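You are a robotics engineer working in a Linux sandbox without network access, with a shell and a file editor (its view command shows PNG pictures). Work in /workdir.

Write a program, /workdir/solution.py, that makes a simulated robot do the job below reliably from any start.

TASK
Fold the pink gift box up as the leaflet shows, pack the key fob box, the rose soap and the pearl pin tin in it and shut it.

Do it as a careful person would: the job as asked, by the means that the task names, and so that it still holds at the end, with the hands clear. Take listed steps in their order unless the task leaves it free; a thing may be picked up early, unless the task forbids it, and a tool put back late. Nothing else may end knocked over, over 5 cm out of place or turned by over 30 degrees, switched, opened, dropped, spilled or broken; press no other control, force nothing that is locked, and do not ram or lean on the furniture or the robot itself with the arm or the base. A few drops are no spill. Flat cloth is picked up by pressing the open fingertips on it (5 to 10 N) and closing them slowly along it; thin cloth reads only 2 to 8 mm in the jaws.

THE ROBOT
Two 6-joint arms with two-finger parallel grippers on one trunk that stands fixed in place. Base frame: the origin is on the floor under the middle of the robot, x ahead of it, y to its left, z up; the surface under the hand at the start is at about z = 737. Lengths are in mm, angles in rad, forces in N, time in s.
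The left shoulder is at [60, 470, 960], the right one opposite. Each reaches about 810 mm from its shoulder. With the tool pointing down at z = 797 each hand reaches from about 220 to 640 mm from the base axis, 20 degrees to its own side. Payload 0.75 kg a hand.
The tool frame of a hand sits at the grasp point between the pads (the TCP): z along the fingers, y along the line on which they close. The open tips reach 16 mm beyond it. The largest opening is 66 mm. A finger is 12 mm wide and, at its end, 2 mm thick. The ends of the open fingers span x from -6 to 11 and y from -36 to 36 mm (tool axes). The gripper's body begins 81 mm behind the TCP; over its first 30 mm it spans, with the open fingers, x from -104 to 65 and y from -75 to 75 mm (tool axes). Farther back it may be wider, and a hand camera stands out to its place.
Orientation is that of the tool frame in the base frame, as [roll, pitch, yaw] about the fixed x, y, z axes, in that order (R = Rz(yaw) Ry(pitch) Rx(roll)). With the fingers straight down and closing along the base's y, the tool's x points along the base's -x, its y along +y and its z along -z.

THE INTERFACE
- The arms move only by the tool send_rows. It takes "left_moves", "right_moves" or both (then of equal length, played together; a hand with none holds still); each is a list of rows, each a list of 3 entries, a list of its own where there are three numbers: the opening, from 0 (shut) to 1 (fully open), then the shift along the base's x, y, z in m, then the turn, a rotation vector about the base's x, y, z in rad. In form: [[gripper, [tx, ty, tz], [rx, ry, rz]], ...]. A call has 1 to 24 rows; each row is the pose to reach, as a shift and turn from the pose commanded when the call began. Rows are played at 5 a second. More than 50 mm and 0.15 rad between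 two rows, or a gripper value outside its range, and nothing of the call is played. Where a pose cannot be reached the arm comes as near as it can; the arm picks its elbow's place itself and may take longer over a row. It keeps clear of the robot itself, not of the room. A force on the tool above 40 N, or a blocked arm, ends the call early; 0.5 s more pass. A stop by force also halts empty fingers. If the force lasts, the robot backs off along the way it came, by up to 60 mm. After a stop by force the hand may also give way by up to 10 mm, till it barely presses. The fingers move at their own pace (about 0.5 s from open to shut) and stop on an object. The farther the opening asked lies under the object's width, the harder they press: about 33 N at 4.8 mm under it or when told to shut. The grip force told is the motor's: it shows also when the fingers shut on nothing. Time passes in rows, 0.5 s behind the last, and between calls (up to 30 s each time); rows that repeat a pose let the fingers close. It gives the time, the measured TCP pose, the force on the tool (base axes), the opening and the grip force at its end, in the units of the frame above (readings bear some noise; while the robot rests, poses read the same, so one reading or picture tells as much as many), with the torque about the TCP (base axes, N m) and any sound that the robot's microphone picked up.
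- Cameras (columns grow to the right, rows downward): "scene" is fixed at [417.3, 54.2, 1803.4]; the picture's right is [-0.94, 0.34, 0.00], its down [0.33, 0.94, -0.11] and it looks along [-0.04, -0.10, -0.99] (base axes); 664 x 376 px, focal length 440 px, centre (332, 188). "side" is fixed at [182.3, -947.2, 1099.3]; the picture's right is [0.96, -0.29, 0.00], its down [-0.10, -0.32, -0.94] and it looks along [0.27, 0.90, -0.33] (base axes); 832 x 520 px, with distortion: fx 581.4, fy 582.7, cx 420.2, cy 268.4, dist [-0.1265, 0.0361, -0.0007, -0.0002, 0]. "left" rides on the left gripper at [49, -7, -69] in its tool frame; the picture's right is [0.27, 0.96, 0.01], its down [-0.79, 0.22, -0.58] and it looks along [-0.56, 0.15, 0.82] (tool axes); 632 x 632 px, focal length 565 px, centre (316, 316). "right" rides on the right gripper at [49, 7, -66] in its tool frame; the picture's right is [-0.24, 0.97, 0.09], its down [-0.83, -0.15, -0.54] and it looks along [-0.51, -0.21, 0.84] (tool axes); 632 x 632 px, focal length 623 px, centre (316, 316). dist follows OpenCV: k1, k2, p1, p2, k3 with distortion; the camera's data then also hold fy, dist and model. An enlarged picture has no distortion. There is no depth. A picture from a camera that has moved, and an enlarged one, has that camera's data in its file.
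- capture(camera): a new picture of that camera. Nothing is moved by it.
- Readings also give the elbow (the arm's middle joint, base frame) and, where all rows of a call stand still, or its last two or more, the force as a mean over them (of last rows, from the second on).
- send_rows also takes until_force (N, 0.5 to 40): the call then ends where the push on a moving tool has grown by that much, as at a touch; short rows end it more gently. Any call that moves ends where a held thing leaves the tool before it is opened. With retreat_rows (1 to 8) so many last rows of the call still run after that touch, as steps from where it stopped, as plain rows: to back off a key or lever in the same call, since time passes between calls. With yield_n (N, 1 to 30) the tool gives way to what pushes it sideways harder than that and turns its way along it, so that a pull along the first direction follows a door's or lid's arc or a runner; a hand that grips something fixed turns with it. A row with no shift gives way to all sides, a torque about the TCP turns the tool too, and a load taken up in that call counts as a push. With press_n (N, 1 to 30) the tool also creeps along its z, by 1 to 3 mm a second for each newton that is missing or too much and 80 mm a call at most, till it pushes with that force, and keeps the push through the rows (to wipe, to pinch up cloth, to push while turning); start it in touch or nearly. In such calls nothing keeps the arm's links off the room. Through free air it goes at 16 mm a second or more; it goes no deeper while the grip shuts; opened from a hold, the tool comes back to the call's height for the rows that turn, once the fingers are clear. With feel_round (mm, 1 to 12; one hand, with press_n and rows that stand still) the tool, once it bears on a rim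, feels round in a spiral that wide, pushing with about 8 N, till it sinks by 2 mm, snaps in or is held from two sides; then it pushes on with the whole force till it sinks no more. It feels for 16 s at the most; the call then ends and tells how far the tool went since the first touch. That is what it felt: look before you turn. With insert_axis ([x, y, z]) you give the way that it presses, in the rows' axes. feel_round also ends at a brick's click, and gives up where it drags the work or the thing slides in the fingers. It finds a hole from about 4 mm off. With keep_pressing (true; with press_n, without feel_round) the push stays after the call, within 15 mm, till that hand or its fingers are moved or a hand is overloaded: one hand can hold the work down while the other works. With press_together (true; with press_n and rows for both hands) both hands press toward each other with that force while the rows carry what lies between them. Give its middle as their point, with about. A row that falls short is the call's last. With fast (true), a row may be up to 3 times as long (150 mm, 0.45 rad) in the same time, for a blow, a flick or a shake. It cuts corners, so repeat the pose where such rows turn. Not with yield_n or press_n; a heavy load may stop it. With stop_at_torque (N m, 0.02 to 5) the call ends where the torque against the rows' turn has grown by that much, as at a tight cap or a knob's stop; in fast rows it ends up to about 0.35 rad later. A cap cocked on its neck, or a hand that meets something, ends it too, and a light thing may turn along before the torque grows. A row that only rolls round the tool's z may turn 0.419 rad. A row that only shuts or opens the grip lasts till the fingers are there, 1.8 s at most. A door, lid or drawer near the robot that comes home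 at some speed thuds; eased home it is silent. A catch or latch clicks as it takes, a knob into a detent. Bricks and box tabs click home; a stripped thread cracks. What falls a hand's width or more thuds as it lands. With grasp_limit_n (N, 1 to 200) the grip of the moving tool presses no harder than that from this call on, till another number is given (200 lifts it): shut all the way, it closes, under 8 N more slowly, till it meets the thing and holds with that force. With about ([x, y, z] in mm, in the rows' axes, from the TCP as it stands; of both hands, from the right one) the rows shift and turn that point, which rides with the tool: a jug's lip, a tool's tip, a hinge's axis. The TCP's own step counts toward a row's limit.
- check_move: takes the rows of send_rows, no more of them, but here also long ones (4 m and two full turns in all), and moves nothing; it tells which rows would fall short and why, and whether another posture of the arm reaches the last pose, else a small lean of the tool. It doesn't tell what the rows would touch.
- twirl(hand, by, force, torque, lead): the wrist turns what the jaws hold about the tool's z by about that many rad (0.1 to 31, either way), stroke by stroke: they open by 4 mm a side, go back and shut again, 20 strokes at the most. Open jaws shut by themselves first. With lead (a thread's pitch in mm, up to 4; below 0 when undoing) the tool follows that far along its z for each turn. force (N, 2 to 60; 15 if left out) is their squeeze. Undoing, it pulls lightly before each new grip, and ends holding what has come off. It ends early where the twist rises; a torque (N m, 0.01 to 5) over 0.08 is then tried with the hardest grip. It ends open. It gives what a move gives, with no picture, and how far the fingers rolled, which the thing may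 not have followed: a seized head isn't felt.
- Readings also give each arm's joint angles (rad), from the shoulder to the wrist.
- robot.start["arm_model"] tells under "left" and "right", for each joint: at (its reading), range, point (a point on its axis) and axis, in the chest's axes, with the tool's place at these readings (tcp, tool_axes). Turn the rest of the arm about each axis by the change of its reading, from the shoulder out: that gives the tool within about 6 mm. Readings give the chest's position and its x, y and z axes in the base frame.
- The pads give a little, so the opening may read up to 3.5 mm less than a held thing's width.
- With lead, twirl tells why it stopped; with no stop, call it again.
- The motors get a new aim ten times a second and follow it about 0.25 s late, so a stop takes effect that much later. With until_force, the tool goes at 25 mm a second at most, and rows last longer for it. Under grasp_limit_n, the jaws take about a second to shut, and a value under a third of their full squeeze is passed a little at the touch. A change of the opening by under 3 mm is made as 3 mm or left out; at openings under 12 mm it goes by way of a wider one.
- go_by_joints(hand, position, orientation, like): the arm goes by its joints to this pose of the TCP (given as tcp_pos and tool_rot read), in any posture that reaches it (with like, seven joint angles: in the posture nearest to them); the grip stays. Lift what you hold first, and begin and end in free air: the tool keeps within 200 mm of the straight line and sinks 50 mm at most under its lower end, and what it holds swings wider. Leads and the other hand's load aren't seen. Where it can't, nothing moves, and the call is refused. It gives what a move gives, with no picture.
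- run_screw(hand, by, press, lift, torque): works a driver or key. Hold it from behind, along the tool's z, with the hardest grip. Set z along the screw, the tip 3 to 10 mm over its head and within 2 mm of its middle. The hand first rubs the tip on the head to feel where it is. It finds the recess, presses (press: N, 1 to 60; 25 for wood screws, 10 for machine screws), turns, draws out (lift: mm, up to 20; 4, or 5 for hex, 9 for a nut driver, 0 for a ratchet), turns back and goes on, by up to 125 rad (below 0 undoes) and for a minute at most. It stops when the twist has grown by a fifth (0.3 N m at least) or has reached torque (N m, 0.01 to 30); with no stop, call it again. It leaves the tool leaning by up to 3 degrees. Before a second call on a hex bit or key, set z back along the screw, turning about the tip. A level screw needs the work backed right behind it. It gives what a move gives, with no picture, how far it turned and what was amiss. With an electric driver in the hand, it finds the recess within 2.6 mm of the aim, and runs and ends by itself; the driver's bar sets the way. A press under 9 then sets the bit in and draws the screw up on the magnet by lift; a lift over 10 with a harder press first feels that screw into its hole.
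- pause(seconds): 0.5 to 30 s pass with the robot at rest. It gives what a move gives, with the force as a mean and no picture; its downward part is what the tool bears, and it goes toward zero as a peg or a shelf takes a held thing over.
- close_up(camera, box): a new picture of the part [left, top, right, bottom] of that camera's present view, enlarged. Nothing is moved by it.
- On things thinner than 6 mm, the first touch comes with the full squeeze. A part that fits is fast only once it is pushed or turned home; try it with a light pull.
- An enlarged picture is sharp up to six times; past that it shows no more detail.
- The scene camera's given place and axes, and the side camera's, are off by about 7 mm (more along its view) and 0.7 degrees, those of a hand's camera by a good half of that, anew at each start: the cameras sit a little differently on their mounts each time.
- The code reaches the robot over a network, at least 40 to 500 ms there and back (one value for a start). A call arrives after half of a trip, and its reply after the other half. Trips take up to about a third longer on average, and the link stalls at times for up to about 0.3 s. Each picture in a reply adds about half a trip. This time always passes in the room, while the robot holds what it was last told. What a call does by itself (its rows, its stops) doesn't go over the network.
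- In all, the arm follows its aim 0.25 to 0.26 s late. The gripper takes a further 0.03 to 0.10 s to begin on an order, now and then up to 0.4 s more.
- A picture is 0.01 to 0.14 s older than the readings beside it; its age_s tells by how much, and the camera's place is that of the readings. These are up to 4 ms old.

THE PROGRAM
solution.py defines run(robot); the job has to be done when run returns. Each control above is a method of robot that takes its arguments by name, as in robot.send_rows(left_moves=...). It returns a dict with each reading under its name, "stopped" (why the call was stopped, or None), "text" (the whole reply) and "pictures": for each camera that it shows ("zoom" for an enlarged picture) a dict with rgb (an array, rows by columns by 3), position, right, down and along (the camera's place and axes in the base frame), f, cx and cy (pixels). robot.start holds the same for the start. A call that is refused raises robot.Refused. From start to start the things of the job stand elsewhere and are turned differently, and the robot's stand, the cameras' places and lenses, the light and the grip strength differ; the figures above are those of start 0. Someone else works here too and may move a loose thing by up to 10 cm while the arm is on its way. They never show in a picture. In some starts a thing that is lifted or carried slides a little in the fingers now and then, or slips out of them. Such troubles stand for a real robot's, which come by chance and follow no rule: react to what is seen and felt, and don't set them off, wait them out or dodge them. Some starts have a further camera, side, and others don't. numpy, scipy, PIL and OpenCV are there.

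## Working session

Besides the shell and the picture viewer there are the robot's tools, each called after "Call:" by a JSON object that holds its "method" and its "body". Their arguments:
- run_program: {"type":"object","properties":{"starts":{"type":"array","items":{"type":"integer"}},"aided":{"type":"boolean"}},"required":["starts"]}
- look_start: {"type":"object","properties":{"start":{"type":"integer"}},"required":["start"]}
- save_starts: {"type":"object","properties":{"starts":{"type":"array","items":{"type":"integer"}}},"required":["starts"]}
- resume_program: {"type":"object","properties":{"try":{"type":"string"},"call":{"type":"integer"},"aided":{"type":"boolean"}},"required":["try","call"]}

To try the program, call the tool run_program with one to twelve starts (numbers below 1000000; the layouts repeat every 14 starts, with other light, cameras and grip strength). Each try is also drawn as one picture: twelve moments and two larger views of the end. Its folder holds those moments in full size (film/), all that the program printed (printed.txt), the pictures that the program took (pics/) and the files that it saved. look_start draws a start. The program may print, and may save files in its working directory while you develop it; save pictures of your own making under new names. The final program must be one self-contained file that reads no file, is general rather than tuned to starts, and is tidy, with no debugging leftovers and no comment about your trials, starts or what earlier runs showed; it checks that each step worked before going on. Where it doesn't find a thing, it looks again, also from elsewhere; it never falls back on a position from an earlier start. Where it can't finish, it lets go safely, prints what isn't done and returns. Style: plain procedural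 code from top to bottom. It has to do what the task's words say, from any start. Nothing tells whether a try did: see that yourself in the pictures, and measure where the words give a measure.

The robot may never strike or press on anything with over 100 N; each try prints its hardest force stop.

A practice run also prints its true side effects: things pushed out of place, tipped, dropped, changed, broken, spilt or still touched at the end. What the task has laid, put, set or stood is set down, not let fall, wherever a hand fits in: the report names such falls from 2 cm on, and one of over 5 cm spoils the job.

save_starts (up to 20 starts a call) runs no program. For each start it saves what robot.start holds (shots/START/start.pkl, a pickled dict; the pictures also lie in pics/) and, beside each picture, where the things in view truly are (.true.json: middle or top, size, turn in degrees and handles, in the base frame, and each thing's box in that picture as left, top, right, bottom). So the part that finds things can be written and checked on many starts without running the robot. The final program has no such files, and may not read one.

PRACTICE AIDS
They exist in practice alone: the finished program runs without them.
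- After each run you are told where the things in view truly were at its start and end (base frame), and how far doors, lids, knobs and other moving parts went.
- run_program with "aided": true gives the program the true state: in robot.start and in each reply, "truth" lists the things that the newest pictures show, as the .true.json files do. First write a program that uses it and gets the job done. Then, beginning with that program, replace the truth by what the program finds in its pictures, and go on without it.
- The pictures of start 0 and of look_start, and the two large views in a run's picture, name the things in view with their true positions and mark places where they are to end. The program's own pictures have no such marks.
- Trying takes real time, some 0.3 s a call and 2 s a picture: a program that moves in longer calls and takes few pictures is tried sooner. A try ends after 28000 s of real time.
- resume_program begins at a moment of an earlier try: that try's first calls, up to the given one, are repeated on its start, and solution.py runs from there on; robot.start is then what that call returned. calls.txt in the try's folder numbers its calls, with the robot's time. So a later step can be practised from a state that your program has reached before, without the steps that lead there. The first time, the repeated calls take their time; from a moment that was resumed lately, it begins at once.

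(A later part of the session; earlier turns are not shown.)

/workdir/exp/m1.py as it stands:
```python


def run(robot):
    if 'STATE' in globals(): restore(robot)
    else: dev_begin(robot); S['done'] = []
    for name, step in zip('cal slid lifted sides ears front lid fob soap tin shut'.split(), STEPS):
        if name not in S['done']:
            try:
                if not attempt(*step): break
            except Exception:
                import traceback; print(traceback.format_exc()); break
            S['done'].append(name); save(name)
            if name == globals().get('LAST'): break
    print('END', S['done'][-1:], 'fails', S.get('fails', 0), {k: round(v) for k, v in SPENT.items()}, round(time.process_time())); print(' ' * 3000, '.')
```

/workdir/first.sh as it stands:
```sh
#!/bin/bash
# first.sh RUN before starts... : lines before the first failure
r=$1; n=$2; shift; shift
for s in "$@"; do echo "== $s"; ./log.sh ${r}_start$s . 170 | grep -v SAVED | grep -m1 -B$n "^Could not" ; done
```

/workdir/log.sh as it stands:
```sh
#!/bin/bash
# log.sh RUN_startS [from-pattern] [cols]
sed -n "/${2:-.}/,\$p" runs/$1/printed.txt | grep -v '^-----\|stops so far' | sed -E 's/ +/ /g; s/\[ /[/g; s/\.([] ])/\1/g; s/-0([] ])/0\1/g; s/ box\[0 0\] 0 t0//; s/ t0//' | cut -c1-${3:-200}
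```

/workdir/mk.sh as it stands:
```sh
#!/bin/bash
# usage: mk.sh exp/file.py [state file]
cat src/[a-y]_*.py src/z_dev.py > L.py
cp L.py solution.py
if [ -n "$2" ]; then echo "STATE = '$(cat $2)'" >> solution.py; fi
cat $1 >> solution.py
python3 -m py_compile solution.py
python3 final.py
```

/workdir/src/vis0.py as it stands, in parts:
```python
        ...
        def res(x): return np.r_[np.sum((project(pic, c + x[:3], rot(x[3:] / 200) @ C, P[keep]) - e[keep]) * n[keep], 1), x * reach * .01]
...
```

Call:
{"method": "resume_program", "body": {"try": "082_start7", "call": 592, "aided": true}}

```text
start 7: the program ran to its end; ended at 1201 s after 37 calls; force stops 0; side effects: none; picture: runs/083_start7/film.png
truly, at the start (base frame, mm): pink gift box middle [326.0, -194.0, 737.0], turned 157.0 degrees; key fob box middle [377.0, 89.0, 746.0], turned 172.0 degrees; pink gift box inside top [325.0, -196.0, 738.0], turned 157.0 degrees; rose soap middle [537.0, -26.0, 745.0], turned 16.0 degrees; pearl pin tin middle [529.0, -186.0, 745.0], turned 82.0 degrees; pink gift box left back ear middle [387.0, -337.0, 737.0], turned to 0.0 degrees (shut 90.0, open 0.0); pink gift box left side middle [430.0, -238.0, 737.0], turned to -0.0 degrees (shut 90.0, open 0.0); pink gift box back wall middle [283.0, -294.0, 737.0], turned to -0.0 degrees (shut 90.0, open 0.0); pink gift box left lid wing middle [336.0, -432.0, 737.0], turned to 0.0 degrees (shut 90.0, open 0.0); pink gift box left front ear middle [472.0, -139.0, 737.0], turned to -0.0 degrees (shut 90.0, open 0.0); box leaflet middle [521.0, -542.0, 868.0], turned -131.0 degrees; pink gift box lid middle [243.0, -388.0, 737.0], turned to 0.0 degrees (shut 90.0, open 0.0); pink gift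 box front wall middle [368.0, -94.0, 737.0], turned to -0.0 degrees (shut 90.0, open 0.0); pink gift box right front ear middle [264.0, -51.0, 737.0], turned to -0.0 degrees (shut 90.0, open 0.0); pink gift box wall top middle [380.0, -67.0, 737.0], turned to -0.0 degrees (shut 90.0, open 0.0); pink gift box right back ear middle [180.0, -249.0, 737.0], turned to 0.0 degrees (shut 90.0, open 0.0)
truly, at the end (base frame, mm): pink gift box middle [354.0, 17.0, 737.0], turned -178.0 degrees; key fob box middle [389.0, 20.0, 749.0], turned 92.0 degrees; pink gift box inside top [354.0, 15.0, 738.0], turned -178.0 degrees; rose soap middle [317.0, 40.0, 748.0], turned -179.0 degrees; pearl pin tin middle [324.0, -29.0, 748.0], turned 121.0 degrees; box leaflet middle [521.0, -542.0, 868.0], turned -131.0 degrees
truly, parts that move: pink gift box left back ear turns from 90 (shut) to 0 (open) degrees: 0 at the start, -58.2 to 154.9 on the way, 89.6 at the end; pink gift box left side turns from 90 (shut) to 0 (open) degrees: -0 at the start, -0 to 158.2 on the way, 89.3 at the end; pink gift box back wall turns from 90 (shut) to 0 (open) degrees: -0 at the start, -2.5 to 90.5 on the way, 89.8 at the end; pink gift box left lid wing turns from 90 (shut) to 0 (open) degrees: 0 at the start, -0.1 to 152.3 on the way, 88 at the end; pink gift box left front ear turns from 90 (shut) to 0 (open) degrees: -0 at the start, -58 to 155.4 on the way, 89.6 at the end; pink gift box lid turns from 90 (shut) to 0 (open) degrees: 0 at the start, -1.9 to 90.7 on the way, 90.7 at the end; pink gift box front wall turns from 90 (shut) to 0 (open) degrees: -0 at the start, -2.5 to 90.6 on the way, 89.7 at the end; pink gift box right front ear turns from 90 (shut) to 0 (open) degrees: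 -0 at the start, -29.9 to 158.2 on the way, 89.6 at the end
                                                                                                                                                                                                                                                                                                                                                                                                                                                                                                                                                                                                                                                                                                                                                                                                                                                                                                                                                                                                                                                                                                                                                                                                                                                                                                                                                                                                                                                                                                                                                                                                                                                                                                                                                                                                                                                                                                                                                                                                                                                                                                                                                                                                                                                                                                                                                                                                                                   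                                                                                                                                                               .
```

```bash
cd /workdir; ./log.sh $(ls -t runs | head -1) . 180
```

```text
[528] LOOK [360 13 181] moved [2 6 3] err [2 0 0] bw 45(~27)
[535] over Lbe=90 Rbe=90 bw=90 lid=63 box[2 -1] 0 | r [-0.3 65 60.6] e[-0.3 0.5 -0.3] F[2 4 2] | l [-1.1 -85.1 31.8] e[-1.1 -0.1 -0.2] F[4 -4 2]
[538] above box[2 -4] 0 | r [-0.1 61.9 60.5] e[-0.1 0.4 -0.4] F[1 3 2] | l [0.4 -89.7 118.4] e[0.4 -2.7 -1.5] F[0 1 3]
[543] folded bw=85 lid=72 flap=116 box[0 -4] 0 | r [1.5 60.7 59.8] e[1.5 -0.8 -1.1] F[0 3 2] | l [-2.8 -60.3 88.4] e[-2.8 -0.4 -0.3] F[-1 -4 -1]
[544] tucked lid=75 box[1 -3] 0 | r [2.3 60.4 58 ] e[2.3 0.6 -0.4] F[4 4 4] | l [1.9 -62.6 76.8] e[1.9 2 1.8] F[-3 -3 3]
[545] tucked lid=80 flap=109 box[1 -3] 0 | r [1.8 59.5 56.5] e[1.8 1.9 1.2] F[5 10 6] | l [1.9 -67.4 62.7] e[1.9 2 1.6] F[-1 -3 3]
[548] released bw=90 flap=97 box[1 -4] 1 | r [1.4 56.8 55.7] e[1.4 -0.9 0.4] F[4 6 3] | l [-2.3 -148.6 130.6] e[-2.3 1.4 0.6] F[-4 2 -2]
[549] LOOK [360 15 182] moved [0 5 1] err [1 1 0] flap 81(97) Rw 91(87) Lw 90(88)
[555] pressed lid=90 flap=90 box[1 1] 0 | l [-0.4 -52.5 56 ] e[-0.4 -0.5 0 ] F[-1 0 3] | r [2.6 61.4 54.3] e[1.4 -1 -1 ] F[3 4 2]
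 q left [80 15 89 -22 73 53] strain 0.00
[562] gape 0.001 [90 95 90] Rw=88 box[0 -1] 0
END True
 .
```

```bash
cd /workdir; ./mk.sh exp/m1.py; cat > res.sh <<'EOF'
#!/bin/bash
# res.sh RUN : failures and ends
for d in runs/$1_*; do echo "== $d"; ./log.sh $(basename $d) . 150 | grep "Could not\|^END\|gape\|Not done\|The box is\|Withdrawing\|Error"; done
EOF
chmod +x res.sh
```

```text
(no output)
```

Call:
{"method": "run_program", "body": {"starts": [15,16,32,19,20,24,25,27], "aided": true}}

```text
start 15: the program ran to its end; ended at 1174 s after 566 calls; force stops 1, the hardest at 40 N; side effects: none; picture: runs/084_start15/film.png
truly, at the start (base frame, mm): pink gift box middle [478.0, -113.0, 735.0], turned 180.0 degrees; key fob box middle [354.0, 151.0, 743.0], turned 136.0 degrees; pink gift box inside top [478.0, -115.0, 737.0], turned 180.0 degrees; rose soap middle [444.0, 217.0, 743.0], turned -172.0 degrees; pearl pin tin middle [528.0, 192.0, 744.0], turned 138.0 degrees; pink gift box right side middle [365.0, -113.0, 735.0], turned to -0.0 degrees (shut 90.0, open 0.0); pink gift box right front ear middle [365.0, -5.0, 735.0], turned to -0.0 degrees (shut 90.0, open 0.0); pink gift box right back ear middle [364.0, -220.0, 735.0], turned to 0.0 degrees (shut 90.0, open 0.0); pink gift box front wall middle [478.0, -5.0, 735.0], turned to -0.0 degrees (shut 90.0, open 0.0); pink gift box wall top middle [478.0, 25.0, 735.0], turned to -0.0 degrees (shut 90.0, open 0.0); pink gift box back wall middle [477.0, -221.0, 735.0], turned to -0.0 degrees (shut 90.0, open 0.0); pink gift box inner wall middle [478.0, 55.0, 735.0], turned to -0.0 degrees (shut 90.0, open 0.0); pink gift box right lid wing middle [375.0, -327.0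, 735.0], turned to 0.0 degrees (shut 90.0, open 0.0); pink gift box lid middle [477.0, -324.0, 735.0], turned to 0.0 degrees (shut 90.0, open 0.0)
truly, at the end (base frame, mm): pink gift box middle [357.0, 24.0, 735.0], turned -179.0 degrees; key fob box middle [392.0, 22.0, 746.0], turned 89.0 degrees; pink gift box inside top [357.0, 22.0, 737.0], turned -179.0 degrees; rose soap middle [322.0, 49.0, 746.0], turned 179.0 degrees; pearl pin tin middle [326.0, -10.0, 747.0], turned 107.0 degrees; grey plug middle [445.0, -679.0, 740.0], turned 4.0 degrees
truly, parts that move: pink gift box right side turns from 90 (shut) to 0 (open) degrees: -0 at the start, -0 to 148.5 on the way, 89.6 at the end; pink gift box right front ear turns from 90 (shut) to 0 (open) degrees: -0 at the start, -28.1 to 158.2 on the way, 89.6 at the end; pink gift box right back ear turns from 90 (shut) to 0 (open) degrees: 0 at the start, -26.9 to 154.7 on the way, 89.5 at the end; pink gift box front wall turns from 90 (shut) to 0 (open) degrees: -0 at the start, -3.1 to 90.6 on the way, 89.7 at the end; pink gift box wall top turns from 90 (shut) to 0 (open) degrees: -0 at the start, -0 to 80.5 on the way, 74.9 at the end; pink gift box back wall turns from 90 (shut) to 0 (open) degrees: -0 at the start, -2.8 to 90.5 on the way, 87.7 at the end; pink gift box inner wall turns from 90 (shut) to 0 (open) degrees: -0 at the start, -0 to 133 on the way, 104.1 at the end; pink gift box right lid wing turns from 90 (shut) to 0 (open) degrees: 0 at the start, 0 to 155.1 on the way, 89.4 at the end
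                                                                                                                                                                                                                                                                                                                                                                                                                                                                                                                                                                                                                                                                                                                                                                                                                                                                                                                                                                                                                                                                                                                                                                                                                                                                                                                                                                                                                                                                                                                                                                                                                                                                                                                                                                                                                                                                                                                                                                                                                                                                                                                                                                                                                                                                                                                                                                                                                                                                                                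                                                                                                  .

start 16: the program ran to its end; ended at 1004 s after 505 calls; force stops 0; side effects: none; picture: runs/084_start16/film.png
truly, at the start (base frame, mm): pink gift box middle [387.0, -42.0, 735.0], turned 152.0 degrees; key fob box middle [602.0, 343.0, 743.0], turned -88.0 degrees; pink gift box inside top [386.0, -44.0, 736.0], turned 152.0 degrees; rose soap middle [484.0, 272.0, 743.0], turned 171.0 degrees; pearl pin tin middle [412.0, 308.0, 742.0], turned 148.0 degrees; pink gift box right side middle [288.0, 11.0, 735.0], turned to -0.0 degrees (shut 90.0, open 0.0); pink gift box front wall middle [439.0, 53.0, 735.0], turned to -0.0 degrees (shut 90.0, open 0.0); pink gift box back wall middle [336.0, -137.0, 735.0], turned to -0.0 degrees (shut 90.0, open 0.0); pink gift box right front ear middle [339.0, 106.0, 735.0], turned to -0.0 degrees (shut 90.0, open 0.0); pink gift box right back ear middle [237.0, -83.0, 735.0], turned to 0.0 degrees (shut 90.0, open 0.0); pink gift box wall top middle [453.0, 80.0, 735.0], turned to -0.0 degrees (shut 90.0, open 0.0); pink gift box left side middle [487.0, -96.0, 735.0], turned to -0.0 degrees (shut 90.0, open 0.0); pink gift box inner wall middle [467.0, 106.0, 735.0], turned to -0.0 degrees (shut 90.0, open 0.0); pink gift box left front ear middle [538.0, -1.0, 735.0], turned to -0.0 degrees (shut 90.0, open 0.0); pink gift box left back ear middle [436.0, -190.0, 735.0], turned to 0.0 degrees (shut 90.0, open 0.0); pink gift box lid middle [287.0, -228.0, 735.0], turned to 0.0 degrees (shut 90.0, open 0.0)
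truly, at the end (base frame, mm): pink gift box middle [365.0, 10.0, 735.0], turned -179.0 degrees; key fob box middle [397.0, 14.0, 746.0], turned -90.0 degrees; pink gift box inside top [365.0, 8.0, 736.0], turned -179.0 degrees; rose soap middle [328.0, 36.0, 746.0], turned -179.0 degrees; pearl pin tin middle [331.0, -25.0, 745.0], turned 178.0 degrees; grey plug middle [305.0, -496.0, 739.0], turned -7.0 degrees
truly, parts that move: pink gift box right side turns from 90 (shut) to 0 (open) degrees: -0 at the start, -0 to 157.9 on the way, 89.4 at the end; pink gift box front wall turns from 90 (shut) to 0 (open) degrees: -0 at the start, -1.7 to 90.6 on the way, 89.6 at the end; pink gift box back wall turns from 90 (shut) to 0 (open) degrees: -0 at the start, -1.9 to 90.5 on the way, 87.9 at the end; pink gift box right front ear turns from 90 (shut) to 0 (open) degrees: -0 at the start, -58.5 to 158.9 on the way, 89.6 at the end; pink gift box right back ear turns from 90 (shut) to 0 (open) degrees: 0 at the start, -58.6 to 157.8 on the way, 89.6 at the end; pink gift box wall top turns from 90 (shut) to 0 (open) degrees: -0 at the start, -0.1 to 80.3 on the way, 76.2 at the end; pink gift box left side turns from 90 (shut) to 0 (open) degrees: -0 at the start, -0 to 155.1 on the way, 89.6 at the end; pink gift box inner wall turns from 90 (shut) to 0 (open) degrees: -0 at the start, -0 to 132 on the way, 102.8 at the end
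                                                                                                                                                                                                                                                                                                                                                                                                                                                                                                                                                                                                                                                                                                                                                                                                                                                                                                                                                                                                                                                                                                                                                                                                                                                                                                                                                                                                                                                                                                                                                                                                                                                                                                                                                                                                                                                                                                                                                                                                                                                                                                                                                                                                                                                                                                                                                                                                                                                                                                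                                                                                                  .

start 32: the program ran to its end; ended at 1019 s after 481 calls; force stops 0; side effects: none; picture: runs/084_start32/film.png
truly, at the start (base frame, mm): pink gift box middle [395.0, -13.0, 735.0], turned -179.0 degrees; key fob box middle [404.0, 385.0, 743.0], turned 174.0 degrees; pink gift box inside top [395.0, -15.0, 737.0], turned -179.0 degrees; rose soap middle [523.0, 276.0, 743.0], turned -164.0 degrees; pearl pin tin middle [252.0, 241.0, 743.0], turned 58.0 degrees; pink gift box right side middle [282.0, -16.0, 735.0], turned to -0.0 degrees (shut 90.0, open 0.0); pink gift box right front ear middle [280.0, 92.0, 735.0], turned to -0.0 degrees (shut 90.0, open 0.0); pink gift box right back ear middle [284.0, -123.0, 735.0], turned to 0.0 degrees (shut 90.0, open 0.0); pink gift box front wall middle [393.0, 95.0, 735.0], turned to -0.0 degrees (shut 90.0, open 0.0); pink gift box wall top middle [392.0, 125.0, 735.0], turned to -0.0 degrees (shut 90.0, open 0.0); pink gift box back wall middle [397.0, -121.0, 735.0], turned to -0.0 degrees (shut 90.0, open 0.0); pink gift box inner wall middle [391.0, 154.0, 735.0], turned to -0.0 degrees (shut 90.0, open 0.0); pink gift box left side middle [508.0, -11.0, 735.0], turned to -0.0 degrees (shut 90.0, open 0.0); pink gift box left front ear middle [506.0, 97.0, 735.0], turned to -0.0 degrees (shut 90.0, open 0.0); pink gift box right lid wing middle [297.0, -230.0, 735.0], turned to 0.0 degrees (shut 90.0, open 0.0); pink gift box left back ear middle [510.0, -118.0, 735.0], turned to 0.0 degrees (shut 90.0, open 0.0)
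truly, at the end (base frame, mm): pink gift box middle [343.0, 17.0, 735.0], turned -179.0 degrees; key fob box middle [376.0, 17.0, 746.0], turned 90.0 degrees; pink gift box inside top [343.0, 15.0, 737.0], turned -179.0 degrees; rose soap middle [305.0, 42.0, 746.0], turned 180.0 degrees; pearl pin tin middle [310.0, -24.0, 746.0], turned 148.0 degrees; grey plug middle [339.0, -504.0, 740.0], turned 1.0 degrees
truly, parts that move: pink gift box right side turns from 90 (shut) to 0 (open) degrees: -0 at the start, -0 to 156.1 on the way, 89.4 at the end; pink gift box right front ear turns from 90 (shut) to 0 (open) degrees: -0 at the start, -52 to 158 on the way, 89.6 at the end; pink gift box right back ear turns from 90 (shut) to 0 (open) degrees: 0 at the start, -51.7 to 157.8 on the way, 89.5 at the end; pink gift box front wall turns from 90 (shut) to 0 (open) degrees: -0 at the start, -4.2 to 90.6 on the way, 89.7 at the end; pink gift box wall top turns from 90 (shut) to 0 (open) degrees: -0 at the start, -0.2 to 80.6 on the way, 72.8 at the end; pink gift box back wall turns from 90 (shut) to 0 (open) degrees: -0 at the start, -4.4 to 90.5 on the way, 88.4 at the end; pink gift box inner wall turns from 90 (shut) to 0 (open) degrees: -0 at the start, -0 to 131.8 on the way, 106.1 at the end; pink gift box left side turns from 90 (shut) to 0 (open) degrees: -0 at the start, -0 to 161.4 on the way, 89.6 at the end
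                                                                                                                                                                                                                                                                                                                                                                                                                                                                                                                                                                                                                                                                                                                                                                                                                                                                                                                                                                                                                                                                                                                                                                                                                                                                                                                                                                                                                                                                                                                                                                                                                                                                                                                                                                                                                                                                                                                                                                                                                                                                                                                                                                                                                                                                                                                                                                                                                                                                                                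                                                                                                  .

start 19: the program ran to its end; ended at 1049 s after 492 calls; force stops 0; side effects: none; picture: runs/084_start19/film.png
truly, at the start (base frame, mm): pink gift box middle [409.0, -80.0, 735.0], turned 147.0 degrees; key fob box middle [277.0, 271.0, 743.0], turned 112.0 degrees; pink gift box inside top [409.0, -82.0, 736.0], turned 147.0 degrees; rose soap middle [412.0, 236.0, 743.0], turned -78.0 degrees; pearl pin tin middle [502.0, 215.0, 743.0], turned 73.0 degrees; pink gift box right side middle [314.0, -19.0, 735.0], turned to -0.0 degrees (shut 90.0, open 0.0); pink gift box right back ear middle [256.0, -109.0, 735.0], turned to 0.0 degrees (shut 90.0, open 0.0); pink gift box back wall middle [351.0, -171.0, 735.0], turned to -0.0 degrees (shut 90.0, open 0.0); pink gift box right front ear middle [373.0, 71.0, 735.0], turned to -0.0 degrees (shut 90.0, open 0.0); pink gift box front wall middle [468.0, 11.0, 735.0], turned to -0.0 degrees (shut 90.0, open 0.0); pink gift box wall top middle [485.0, 36.0, 735.0], turned to -0.0 degrees (shut 90.0, open 0.0); pink gift box left side middle [504.0, -142.0, 735.0], turned to -0.0 degrees (shut 90.0, open 0.0); pink gift box right lid wing middle [207.0, -205.0, 735.0], turned to 0.0 degrees (shut 90.0, open 0.0); pink gift box inner wall middle [500.0, 60.0, 735.0], turned to -0.0 degrees (shut 90.0, open 0.0); pink gift box left back ear middle [446.0, -232.0, 735.0], turned to 0.0 degrees (shut 90.0, open 0.0); pink gift box lid middle [295.0, -258.0, 735.0], turned to 0.0 degrees (shut 90.0, open 0.0)
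truly, at the end (base frame, mm): pink gift box middle [353.0, 7.0, 735.0], turned 179.0 degrees; key fob box middle [387.0, 4.0, 746.0], turned 89.0 degrees; pink gift box inside top [353.0, 6.0, 736.0], turned 179.0 degrees; rose soap middle [315.0, 34.0, 746.0], turned -1.0 degrees; pearl pin tin middle [320.0, -29.0, 746.0], turned 42.0 degrees
truly, parts that move: pink gift box right side turns from 90 (shut) to 0 (open) degrees: -0 at the start, -0 to 155 on the way, 89.7 at the end; pink gift box right back ear turns from 90 (shut) to 0 (open) degrees: 0 at the start, -49 to 156.2 on the way, 89.5 at the end; pink gift box back wall turns from 90 (shut) to 0 (open) degrees: -0 at the start, -2 to 90.5 on the way, 88.6 at the end; pink gift box right front ear turns from 90 (shut) to 0 (open) degrees: -0 at the start, -48.7 to 157.7 on the way, 89.6 at the end; pink gift box front wall turns from 90 (shut) to 0 (open) degrees: -0 at the start, -4.4 to 90.6 on the way, 89.7 at the end; pink gift box wall top turns from 90 (shut) to 0 (open) degrees: -0 at the start, -0.1 to 79.6 on the way, 75.2 at the end; pink gift box left side turns from 90 (shut) to 0 (open) degrees: -0 at the start, -0 to 160.9 on the way, 89.4 at the end; pink gift box right lid wing turns from 90 (shut) to 0 (open) degrees: 0 at the start, 0 to 152.2 on the way, 88 at the end
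                                                                                                                                                                                                                                                                                                                                                                                                                                                                                                                                                                                                                                                                                                                                                                                                                                                                                                                                                                                                                                                                                                                                                                                                                                                                                                                                                                                                                                                                                                                                                                                                                                                                                                                                                                                                                                                                                                                                                                                                                                                                                                                                                                                                                                                                                                                                                                                                                                                                                                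                                                                                                  .

start 20: the program ran to its end; ended at 1102 s after 544 calls; force stops 0; side effects: none; picture: runs/084_start20/film.png
truly, at the start (base frame, mm): pink gift box middle [419.0, -78.0, 734.0], turned 161.0 degrees; key fob box middle [519.0, 209.0, 742.0], turned 58.0 degrees; pink gift box inside top [419.0, -79.0, 736.0], turned 161.0 degrees; rose soap middle [421.0, 330.0, 742.0], turned 118.0 degrees; pearl pin tin middle [294.0, 162.0, 742.0], turned 143.0 degrees; pink gift box right side middle [313.0, -40.0, 734.0], turned to -0.0 degrees (shut 90.0, open 0.0); pink gift box right front ear middle [349.0, 61.0, 734.0], turned to -0.0 degrees (shut 90.0, open 0.0); pink gift box front wall middle [456.0, 24.0, 734.0], turned to -0.0 degrees (shut 90.0, open 0.0); pink gift box wall top middle [466.0, 53.0, 734.0], turned to -0.0 degrees (shut 90.0, open 0.0); pink gift box right back ear middle [277.0, -141.0, 734.0], turned to 0.0 degrees (shut 90.0, open 0.0); pink gift box back wall middle [383.0, -180.0, 734.0], turned to -0.0 degrees (shut 90.0, open 0.0); pink gift box inner wall middle [475.0, 80.0, 734.0], turned to -0.0 degrees (shut 90.0, open 0.0); pink gift box left side middle [526.0, -115.0, 734.0], turned to -0.0 degrees (shut 90.0, open 0.0); pink gift box left front ear middle [562.0, -14.0, 734.0], turned to -0.0 degrees (shut 90.0, open 0.0); pink gift box left back ear middle [490.0, -217.0, 734.0], turned to 0.0 degrees (shut 90.0, open 0.0); pink gift box right lid wing middle [251.0, -246.0, 734.0], turned to 0.0 degrees (shut 90.0, open 0.0)
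truly, at the end (base frame, mm): pink gift box middle [357.0, 18.0, 734.0], turned -178.0 degrees; key fob box middle [391.0, 17.0, 745.0], turned 92.0 degrees; pink gift box inside top [357.0, 16.0, 736.0], turned -178.0 degrees; rose soap middle [319.0, 42.0, 745.0], turned -179.0 degrees; pearl pin tin middle [326.0, -18.0, 745.0], turned -138.0 degrees; grey plug middle [460.0, -582.0, 739.0], turned 5.0 degrees
truly, parts that move: pink gift box right side turns from 90 (shut) to 0 (open) degrees: -0 at the start, -0 to 150.3 on the way, 89.2 at the end; pink gift box right front ear turns from 90 (shut) to 0 (open) degrees: -0 at the start, -31.8 to 156.8 on the way, 89.6 at the end; pink gift box front wall turns from 90 (shut) to 0 (open) degrees: -0 at the start, -3.3 to 90.5 on the way, 89.6 at the end; pink gift box wall top turns from 90 (shut) to 0 (open) degrees: -0 at the start, -0.1 to 80.3 on the way, 75.9 at the end; pink gift box right back ear turns from 90 (shut) to 0 (open) degrees: 0 at the start, -31.5 to 156.3 on the way, 89.5 at the end; pink gift box back wall turns from 90 (shut) to 0 (open) degrees: -0 at the start, -1.9 to 90.5 on the way, 89.1 at the end; pink gift box inner wall turns from 90 (shut) to 0 (open) degrees: -0 at the start, -0 to 130.8 on the way, 103.1 at the end; pink gift box left side turns from 90 (shut) to 0 (open) degrees: -0 at the start, -0 to 161.4 on the way, 89.4 at the end
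                                                                                                                                                                                                                                                                                                                                                                                                                                                                                                                                                                                                                                                                                                                                                                                                                                                                                                                                                                                                                                                                                                                                                                                                                                                                                                                                                                                                                                                                                                                                                                                                                                                                                                                                                                                                                                                                                                                                                                                                                                                                                                                                                                                                                                                                                                                                                                                                                                                                                                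                                                                                                  .

start 24: the program ran to its end; ended at 998 s after 512 calls; force stops 0; side effects: none; picture: runs/084_start24/film.png
truly, at the start (base frame, mm): pink gift box middle [401.0, -68.0, 739.0], turned 150.0 degrees; key fob box middle [507.0, 230.0, 747.0], turned -21.0 degrees; pink gift box inside top [400.0, -70.0, 740.0], turned 150.0 degrees; rose soap middle [295.0, 312.0, 747.0], turned 125.0 degrees; pearl pin tin middle [400.0, 308.0, 746.0], turned 67.0 degrees; pink gift box right side middle [303.0, -12.0, 739.0], turned to -0.0 degrees (shut 90.0, open 0.0); pink gift box right back ear middle [250.0, -105.0, 739.0], turned to 0.0 degrees (shut 90.0, open 0.0); pink gift box back wall middle [347.0, -162.0, 739.0], turned to -0.0 degrees (shut 90.0, open 0.0); pink gift box right front ear middle [357.0, 81.0, 739.0], turned to -0.0 degrees (shut 90.0, open 0.0); pink gift box right lid wing middle [206.0, -204.0, 739.0], turned to 0.0 degrees (shut 90.0, open 0.0); pink gift box front wall middle [455.0, 26.0, 739.0], turned to -0.0 degrees (shut 90.0, open 0.0); pink gift box lid middle [296.0, -252.0, 739.0], turned to 0.0 degrees (shut 90.0, open 0.0); pink gift box wall top middle [470.0, 51.0, 739.0], turned to -0.0 degrees (shut 90.0, open 0.0); pink gift box left side middle [499.0, -125.0, 739.0], turned to -0.0 degrees (shut 90.0, open 0.0); pink gift box left back ear middle [446.0, -218.0, 739.0], turned to 0.0 degrees (shut 90.0, open 0.0); pink gift box inner wall middle [485.0, 77.0, 739.0], turned to -0.0 degrees (shut 90.0, open 0.0)
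truly, at the end (base frame, mm): pink gift box middle [366.0, 20.0, 739.0], turned -180.0 degrees; key fob box middle [400.0, 19.0, 750.0], turned -91.0 degrees; pink gift box inside top [366.0, 19.0, 740.0], turned -180.0 degrees; rose soap middle [332.0, 47.0, 750.0], turned 180.0 degrees; pearl pin tin middle [336.0, -17.0, 749.0], turned 77.0 degrees
truly, parts that move: pink gift box right side turns from 90 (shut) to 0 (open) degrees: -0 at the start, -0 to 153.9 on the way, 89.4 at the end; pink gift box right back ear turns from 90 (shut) to 0 (open) degrees: 0 at the start, -43.9 to 156.6 on the way, 89.8 at the end; pink gift box back wall turns from 90 (shut) to 0 (open) degrees: -0 at the start, -2 to 90.5 on the way, 88.5 at the end; pink gift box right front ear turns from 90 (shut) to 0 (open) degrees: -0 at the start, -45.5 to 158.7 on the way, 89.6 at the end; pink gift box right lid wing turns from 90 (shut) to 0 (open) degrees: 0 at the start, 0 to 150.5 on the way, 88 at the end; pink gift box front wall turns from 90 (shut) to 0 (open) degrees: -0 at the start, -2.9 to 90.6 on the way, 89.7 at the end; pink gift box lid turns from 90 (shut) to 0 (open) degrees: 0 at the start, -1.2 to 92.5 on the way, 92.5 at the end; pink gift box wall top turns from 90 (shut) to 0 (open) degrees: -0 at the start, -0.4 to 80.6 on the way, 74.2 at the end
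                                                                                                                                                                                                                                                                                                                                                                                                                                                                                                                                                                                                                                                                                                                                                                                                                                                                                                                                                                                                                                                                                                                                                                                                                                                                                                                                                                                                                                                                                                                                                                                                                                                                                                                                                                                                                                                                                                                                                                                                                                                                                                                                                                                                                                                                                                                                                                                                                                                                                                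                                                                                                  .

start 25: the program ran to its end; ended at 825 s after 421 calls; force stops 1, the hardest at 40 N; side effects: none; picture: runs/084_start25/film.png
truly, at the start (base frame, mm): pink gift box middle [351.0, -132.0, 734.0], turned -169.0 degrees; key fob box middle [556.0, 201.0, 742.0], turned -82.0 degrees; pink gift box inside top [352.0, -134.0, 736.0], turned -169.0 degrees; rose soap middle [275.0, 159.0, 743.0], turned -108.0 degrees; pearl pin tin middle [547.0, -18.0, 743.0], turned -163.0 degrees; pink gift box inner wall middle [320.0, 33.0, 734.0], turned to -0.0 degrees (shut 90.0, open 0.0); pink gift box wall top middle [325.0, 4.0, 734.0], turned to -0.0 degrees (shut 90.0, open 0.0); pink gift box left front ear middle [442.0, -5.0, 734.0], turned to -0.0 degrees (shut 90.0, open 0.0); pink gift box front wall middle [331.0, -26.0, 734.0], turned to -0.0 degrees (shut 90.0, open 0.0); pink gift box right front ear middle [220.0, -48.0, 734.0], turned to -0.0 degrees (shut 90.0, open 0.0); pink gift box right side middle [240.0, -153.0, 734.0], turned to -0.0 degrees (shut 90.0, open 0.0); pink gift box right back ear middle [261.0, -259.0, 734.0], turned to 0.0 degrees (shut 90.0, open 0.0); pink gift box back wall middle [372.0, -238.0, 734.0], turned to -0.0 degrees (shut 90.0, open 0.0); pink gift box left side middle [462.0, -110.0, 734.0], turned to -0.0 degrees (shut 90.0, open 0.0); pink gift box left back ear middle [483.0, -216.0, 734.0], turned to 0.0 degrees (shut 90.0, open 0.0); pink gift box right lid wing middle [291.0, -362.0, 734.0], turned to 0.0 degrees (shut 90.0, open 0.0)
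truly, at the end (base frame, mm): pink gift box middle [375.0, -15.0, 735.0], turned 177.0 degrees; key fob box middle [556.0, 201.0, 742.0], turned -82.0 degrees; pink gift box inside top [375.0, -17.0, 736.0], turned 177.0 degrees; rose soap middle [308.0, 256.0, 743.0], turned -108.0 degrees; pearl pin tin middle [458.0, 255.0, 743.0], turned 177.0 degrees; grey plug middle [253.0, -655.0, 739.0], turned -7.0 degrees
truly, parts that move: pink gift box inner wall turns from 90 (shut) to 0 (open) degrees: -0 at the start, -25.2 to 64.1 on the way, 0.6 at the end; pink gift box wall top turns from 90 (shut) to 0 (open) degrees: -0 at the start, -0.1 to 163.3 on the way, 81.3 at the end; pink gift box left front ear turns from 90 (shut) to 0 (open) degrees: -0 at the start, -54.7 to 157.8 on the way, 85.5 at the end; pink gift box front wall turns from 90 (shut) to 0 (open) degrees: -0 at the start, -2.6 to 3.1 on the way, -0 at the end; pink gift box right front ear turns from 90 (shut) to 0 (open) degrees: -0 at the start, -44.7 to 154.7 on the way, 83.8 at the end; pink gift box right side turns from 90 (shut) to 0 (open) degrees: -0 at the start, -0 to 153.9 on the way, 82.9 at the end; pink gift box right back ear turns from 90 (shut) to 0 (open) degrees: 0 at the start, -43.2 to 156.4 on the way, 83.9 at the end; pink gift box back wall turns from 90 (shut) to 0 (open) degrees: -0 at the start, -3.5 to 1.1 on the way, -0 at the end
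                                                                                                                                                                                                                                                                                                                                                                                                                                                                                                                                                                                                                                                                                                                                                                                                                                                                                                                                                                                                                                                                                                                                                                                                                                                                                                                                                                                                                                                                                                                                                                                                                                                                                                                                                                                                                                                                                                                                                                                                                                                                                                                                                                                                                                                                                                                                                                                                                                                                                                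                                                                                                  .

start 27: the program ran to its end; ended at 285 s after 113 calls; force stops 0; side effects: none; picture: runs/084_start27/film.png
truly, at the start (base frame, mm): pink gift box middle [465.0, -59.0, 737.0], turned -176.0 degrees; key fob box middle [577.0, 200.0, 745.0], turned 102.0 degrees; pink gift box inside top [466.0, -60.0, 738.0], turned -176.0 degrees; rose soap middle [476.0, 221.0, 745.0], turned 178.0 degrees; pearl pin tin middle [267.0, 47.0, 745.0], turned -42.0 degrees; pink gift box right side middle [353.0, -66.0, 737.0], turned to -0.0 degrees (shut 90.0, open 0.0); pink gift box right front ear middle [346.0, 42.0, 737.0], turned to -0.0 degrees (shut 90.0, open 0.0); pink gift box inner wall middle [455.0, 109.0, 737.0], turned to -0.0 degrees (shut 90.0, open 0.0); pink gift box right back ear middle [359.0, -173.0, 737.0], turned to 0.0 degrees (shut 90.0, open 0.0); pink gift box wall top middle [457.0, 79.0, 737.0], turned to -0.0 degrees (shut 90.0, open 0.0); pink gift box front wall middle [459.0, 49.0, 737.0], turned to -0.0 degrees (shut 90.0, open 0.0); pink gift box back wall middle [472.0, -167.0, 737.0], turned to -0.0 degrees (shut 90.0, open 0.0); pink gift box right lid wing middle [377.0, -279.0, 737.0], turned to 0.0 degrees (shut 90.0, open 0.0); pink gift box left front ear middle [572.0, 56.0, 737.0], turned to -0.0 degrees (shut 90.0, open 0.0); pink gift box lid middle [479.0, -270.0, 737.0], turned to 0.0 degrees (shut 90.0, open 0.0); pink gift box left side middle [578.0, -52.0, 737.0], turned to -0.0 degrees (shut 90.0, open 0.0)
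truly, at the end (base frame, mm): pink gift box middle [465.0, -59.0, 737.0], turned -176.0 degrees; key fob box middle [577.0, 200.0, 745.0], turned 102.0 degrees; pink gift box inside top [466.0, -60.0, 738.0], turned -176.0 degrees; rose soap middle [476.0, 221.0, 745.0], turned 178.0 degrees; pearl pin tin middle [214.0, 65.0, 745.0], turned -41.0 degrees; grey plug middle [384.0, -682.0, 741.0], turned 6.0 degrees
truly, parts that move: pink gift box right side turns from 90 (shut) to 0 (open) degrees: -0 at the start, -0 to -0 on the way, -0 at the end; pink gift box right front ear turns from 90 (shut) to 0 (open) degrees: -0 at the start, -0 to -0 on the way, -0 at the end; pink gift box inner wall turns from 90 (shut) to 0 (open) degrees: -0 at the start, -0 to -0 on the way, -0 at the end; pink gift box right back ear turns from 90 (shut) to 0 (open) degrees: 0 at the start, 0 to 0 on the way, 0 at the end; pink gift box wall top turns from 90 (shut) to 0 (open) degrees: -0 at the start, -0 to -0 on the way, -0 at the end; pink gift box front wall turns from 90 (shut) to 0 (open) degrees: -0 at the start, -0 to -0 on the way, -0 at the end; pink gift box back wall turns from 90 (shut) to 0 (open) degrees: -0 at the start, -0 to -0 on the way, -0 at the end; pink gift box right lid wing turns from 90 (shut) to 0 (open) degrees: 0 at the start, 0 to 0 on the way, 0 at the end
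                                                                                                                                                                                                                                                                                                                                                                                                                                                                                                                                                                                                                                                                                                                                                                                                                                                                                                                                                                                                                                                                                                                                                                                                                                                                                                                                                                                                                                                                                                                                                                                                                                                                                                                                                                                                                                                                                                                                                                                                                                                                                                                                                                                                                                                                                                                                                                                                                                                                                                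                                                                                                  .
```

```bash
cd /workdir; ./res.sh 084
```

```text
== runs/084_start15
Could not lock the front wall: stopped in row 2 (left hand): the force on the tool passed its limit at 40 N (the readings are from after the stop); th
[564] gape 0.001 [88 95 87] box[1 -2] 0
END ['shut'] fails 1 {'send_rows': 997, 'capture': 15, 'close_up': 37} 36
== runs/084_start16
[503] gape 0.005 [89 91 66] box[0 -1] 0
END ['shut'] fails 0 {'send_rows': 871, 'capture': 12, 'close_up': 28} 32
== runs/084_start19
[490] gape 0.001 [88 100 90] box[0 1] 0
END ['shut'] fails 0 {'send_rows': 905, 'capture': 12, 'close_up': 29} 31
== runs/084_start20
[542] gape 0.002 [91 93 91] box[-1 0] -1
END ['shut'] fails 0 {'send_rows': 925, 'capture': 15, 'close_up': 29} 34
== runs/084_start24
Could not lock the front wall: the fingers do not hold the double wall
[510] gape 0.004 [89 96 90] box[1 1] 0
END ['shut'] fails 1 {'send_rows': 889, 'capture': 11, 'close_up': 28} 32
== runs/084_start25
Could not lock the front wall: stopped in row 3 (left hand): the force on the tool passed its limit at 40 N (the readings are from after the stop); th
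Could not lock the front wall: the flap does not come up
Could not lock the front wall: the fingers do not hold the double wall
Could not lock the front wall: the fingers do not hold the double wall
END ['ears'] fails 4 {'send_rows': 640, 'capture': 12, 'close_up': 21} 22
== runs/084_start27
Could not bring the box within reach: a pose is out of reach
Could not bring the box within reach: a pose is out of reach
Could not bring the box within reach: a pose is out of reach
Could not bring the box within reach: a pose is out of reach
END ['cal'] fails 4 {'send_rows': 101, 'capture': 32, 'close_up': 10} 89
== runs/084_start32
[479] gape 0.002 [89 100 90] box[1 0] 0
END ['shut'] fails 0 {'send_rows': 882, 'capture': 14, 'close_up': 31} 30
```

```bash
cd /workdir; ./log.sh 084_start25 "SAVED ears" 190; ./first.sh 084 8 15 24;  ./log.sh 084_start27 "SAVED cal" 170 | head -30
```

```text
SAVED ears call 277
[278] LOOK [374 -8 178] moved [0 0 0] err [0 0 0] fw -0(~-0) in 2(~0)
[283] LOOK [374 -8 178] moved [0 1 0] err [-1 1 0]
[293] rocked 42 46.1/14 Rfe=103 Lbe=83 top=8 in=39 box[-6 2] -2 | l [-9.9 -156.4 24.3] e[-9.9 -4.3 3.7] F[11 -15 16]
[302] rocked 42 41.9/14 Rfe=106 top=2 in=61 box[-6 2] -2 | l [-7.6 -154.3 24.3] e[-7.6 -3 6.2] F[13 -14 21]
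 [303] stopped in row 3 (left hand): the force on the tool passed its limit at 40 N (the readings are from after the stop); the commanded pose is now the measured one
[304] FAILED Rfe=110 top=0 in=29 box[-5 1] -1 t1 | l [-9.5 -152.6 27.5] e[0 0 0] F[0 -2 1] | r [-1.3 115.4 5.6] e[-1.7 4.9 1.8] F[0 3 26]
[('lock_front', 1121), ('roll_front', 1055), ('raise_flap', 884), ('push', 249), ('drive', 210)]
Could not lock the front wall: stopped in row 3 (left hand): the force on the tool passed its limit at 40 N (the readings are from after the stop); the commanded pose is now the measured one
[316] LOOK [376 -11 176] moved [2 -4 -1] err [0 0 0] fw 3(~0) in 25(~29)
[321] LOOK [377 -11 176] moved [1 0 0] err [-1 -1 1]
[326] LOOK [377 -8 177] moved [7 0 -3] err [-1 0 0]
[331] rocked 0 43.2/4 Rs=83 Rfe=84 top=4 in=41 box[-1 0] 0 | l [2.2 -153.2 4.2] e[2.2 4.4 1 ] F[1 1 14]
[335] rocked 0 44.2/4 top=7 in=51 box[-1 0] 0 | l [-2.1 -141.5 4.4] e[-2.1 2.5 1.2] F[-2 0 13]
[339] rocked 0 38.1/4 top=11 in=64 box[-2 1] 0 | l [-2.1 -129.4 4.2] e[-2.1 3.2 1 ] F[-4 0 13]
[342] pinch 30.4/25 top=163 in=-25 box[-3 2] -1 | l [-1.7 -106.8 9.4] e[-1.7 -13.4 5.1] F[11 -15 35]
[342] FAILED box[-3 2] -1 | l [-1.7 -106.8 9.4] e[-1.7 -13.4 5.1] F[11 -15 35] | r [1.2 116.4 4 ] e[-1.9 2.2 0.1] F[-1 1 19]
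[('lock_front', 1121), ('roll_front', 1055), ('raise_flap', 891), ('require', 20)]
Could not lock the front wall: the flap does not come up
[354] LOOK [376 -14 177] moved [-1 -6 0] err [-1 -1 1] fw 20(~2) in 68(~0)
[359] LOOK [376 -14 176] moved [0 0 0] err [-1 0 1]
[364] LOOK [378 -10 177] moved [8 -2 -3] err [-1 0 1]
[376] rolled 19.5/0[5.4 -5.2 -8.4] top=88 in=4 box[-1 0] -1 | l [-15.6 -75.8 23.5] e[-0.6 0.2 1 ] F[1 -2 2]
[378] pinched 0.0/24 box[-1 0] -1 | l [-12.7 -78.8 16 ] e[2.3 -0.5 -4 ] F[0 1 2]
[378] FAILED box[-1 0] -1 | l [-12.7 -78.8 16 ] e[2.3 -0.5 -4 ] F[0 1 2] | r [-1 110.6 4.5] e[-0.3 -0.3 0.6] F[0 -1 20]
[('lock_front', 1121), ('roll_front', 1077), ('require', 20)]
Could not lock the front wall: the fingers do not hold the double wall
[391] LOOK [376 -13 177] moved [-2 -3 0] err [-1 1 0] fw 16(~-0) in 40(~3)
[396] LOOK [376 -13 177] moved [1 0 0] err [-1 0 0]
[408] rolled 19.8/0[4.7 -3.8 -7.9] box[-1 1] 0 | l [-14.3 -75.8 21.8] e[0.7 0.2 -0.7] F[3 -6 2]
[410] pinched 0.0/24 box[-1 1] 0 | l [-11.7 -79.8 12.6] e[3.3 -1.4 -7.4] F[1 2 4]
[410] FAILED box[-1 1] 0 | l [-11.7 -79.8 12.6] e[3.3 -1.4 -7.4] F[1 2 4] | r [1.9 112.5 4.3] e[1.4 2.1 0.5] F[0 0 16]
[('lock_front', 1121), ('roll_front', 1077), ('require', 20)]
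Could not lock the front wall: the fingers do not hold the double wall
END ['ears'] fails 4 {'send_rows': 640, 'capture': 12, 'close_up': 21} 22
 .
== 15
[293] LOOK [361 1 182] moved [0 0 0] err [1 0 0] fw -1(~-0) in 0(~0)
[297] LOOK [361 2 182] moved [0 1 0] err [1 0 0]
[302] LOOK [364 -8 182] moved [-6 0 2] err [1 0 0]
[312] rocked 42 52.0/13 Rfe=109 Lbe=84 fw=0 top=7 in=40 box[-1 2] -1 | l [-0.1 -152.5 21.9] e[-0.1 2.3 1.6] F[12 -13 21]
[321] rocked 42 42.5/12 Rfe=104 top=2 in=62 box[-8 6] -2 | l [-7.6 -149.5 21.7] e[-7.6 -6.2 2.9] F[10 -17 20]
 [322] stopped in row 2 (left hand): the force on the tool passed its limit at 40 N (the readings are from after the stop); the commanded pose is now the measured one
[323] FAILED Rfe=100 top=0 in=29 box[-8 6] -2 | l [-9.4 -150.1 24 ] e[0 0 0] F[2 -5 3] | r [-8 123.5 6.5] e[-6.3 8 0.3] F[5 10 35]
[('lock_front', 1121), ('roll_front', 1055), ('raise_flap', 884), ('push', 249), ('drive', 210)]
Could not lock the front wall: stopped in row 2 (left hand): the force on the tool passed its limit at 40 N (the readings are from after the stop); the commanded pose is 
== 24
[266] lifted fw=48 top=13 in=42 box[-3 2] -1 t2 | l [-4.6 -115.6 55.5] e[-4.6 -9.1 -1.2] F[5 -11 2]
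[269] LOOK [376 -9 178] moved [4 -1 -1] err [1 1 0] fw 21(~20) in 51(~52)
 [279] stopped in row 3 (left hand): the held thing left the tool; the commanded pose is now the measured one
 [282] stopped in row 3 (left hand): the held thing left the tool; the commanded pose is now the measured one
[283] rolled 20.3/2[3 1.1 -13.1] Lfe=90 Rfe=90 fw=90 top=24 in=132 box[2 0] 0 | l [-12.8 -72.8 27.2] e[2.2 3.2 4.7] F[3 -4 0]
[285] pinched 13.0/16 top=41 in=128 | l [-15 -75.5 26.1] e[0 2.9 6.1] F[0 0 9]
[285] FAILED | l [-15 -75.5 26.1] e[0 2.9 6.1] F[0 0 9] | r [1.2 112.8 4.5] e[-1.1 3.4 0.7] F[1 2 15]
[('lock_front', 1121), ('roll_front', 1077), ('require', 20)]
Could not lock the front wall: the fingers do not hold the double wall
SAVED cal call 37
[38] LOOK [473 -61 183] moved [0 0 0] err [0 0 0]
 carry pearl pin tin left [276 44] [330 244] tilt 0 strain 0.00
 pearl pin tin score 0.97 at [277 42] fit [4 3] moved [1.6 -1.7] 0
[46] held 0.0/20 | l [187.3 -116 1.4] e[-2 -1.3 -2.6] F[1 -3 1]
 no pearl pin tin score 0.48
 no pearl pin tin score 0.35
 no pearl pin tin score 0.00
 no pearl pin tin score 0.19
 pearl pin tin score 0.91 at [222 57] fit [5 3]
 DRAW pearl pin tin left [119.9 186.8 0 ]
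 [63] left hand out of reach, approached as far as the arm can: row 3 (row 3: the arm would meet the robot's body; short by 17.0 mm and 0.0 rad)
[63] FAILED | l [244.6 -132.6 48.5] e[0 0 0] F[0 2 2] | r [212.4 552.4 318.3] e[-3.2 5.6 4.1] F[-3 2 2]
[('slide_blank', 816), ('clear_room', 1521), ('set_aside', 1504), ('hold_down', 918), ('move', 238), ('drive', 210)]
Could not bring the box within reach: a pose is out of reach
[72] LOOK [473 -61 183] moved [0 0 0] err [1 0 0]
 DRAW pearl pin tin left [83.9 186.8 0 ]
 [77] left hand out of reach, approached as far as the arm can: row 3 (row 3: the arm would meet the robot's body; short by 16.0 mm and 0.0 rad)
[77] FAILED box[1 0] 0 | l [242.9 -135.1 46.6] e[0 0 0] F[1 1 2] | r [215.6 546.9 315.2] e[-0.1 0.2 1 ] F[2 -1 -3]
[('slide_blank', 816), ('clear_room', 1521), ('set_aside', 1504), ('hold_down', 918), ('move', 238), ('drive', 210)]
Could not bring the box within reach: a pose is out of reach
[86] LOOK [473 -62 183] moved [0 0 0] err [0 0 0]
 DRAW pearl pin tin left [83.9 186.8 0 ]
 [91] left hand out of reach, approached as far as the arm can: row 3 (row 3: the arm would meet the robot's body; short by 18.0 mm and 0.0 rad)
[91] FAILED | l [243.9 -134.5 51 ] e[0 0 0] F[-2 1 1] | r [214.8 548 319.4] e[-0.4 1.3 5.2] F[-4 2 2]
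[('slide_blank', 816), ('clear_room', 1521), ('set_aside', 1504), ('hold_down', 918), ('move', 238), ('drive', 210)]
Could not bring the box within reach: a pose is out of reach
[100] LOOK [473 -62 183] moved [0 0 0] err [1 0 0]
 DRAW pearl pin tin left [83.9 186.8 0 ]
 [105] left hand out of reach, approached as far as the arm can: row 3 (row 3: the arm would meet the robot's body; short by 20.0 mm and 0.0 rad)
```

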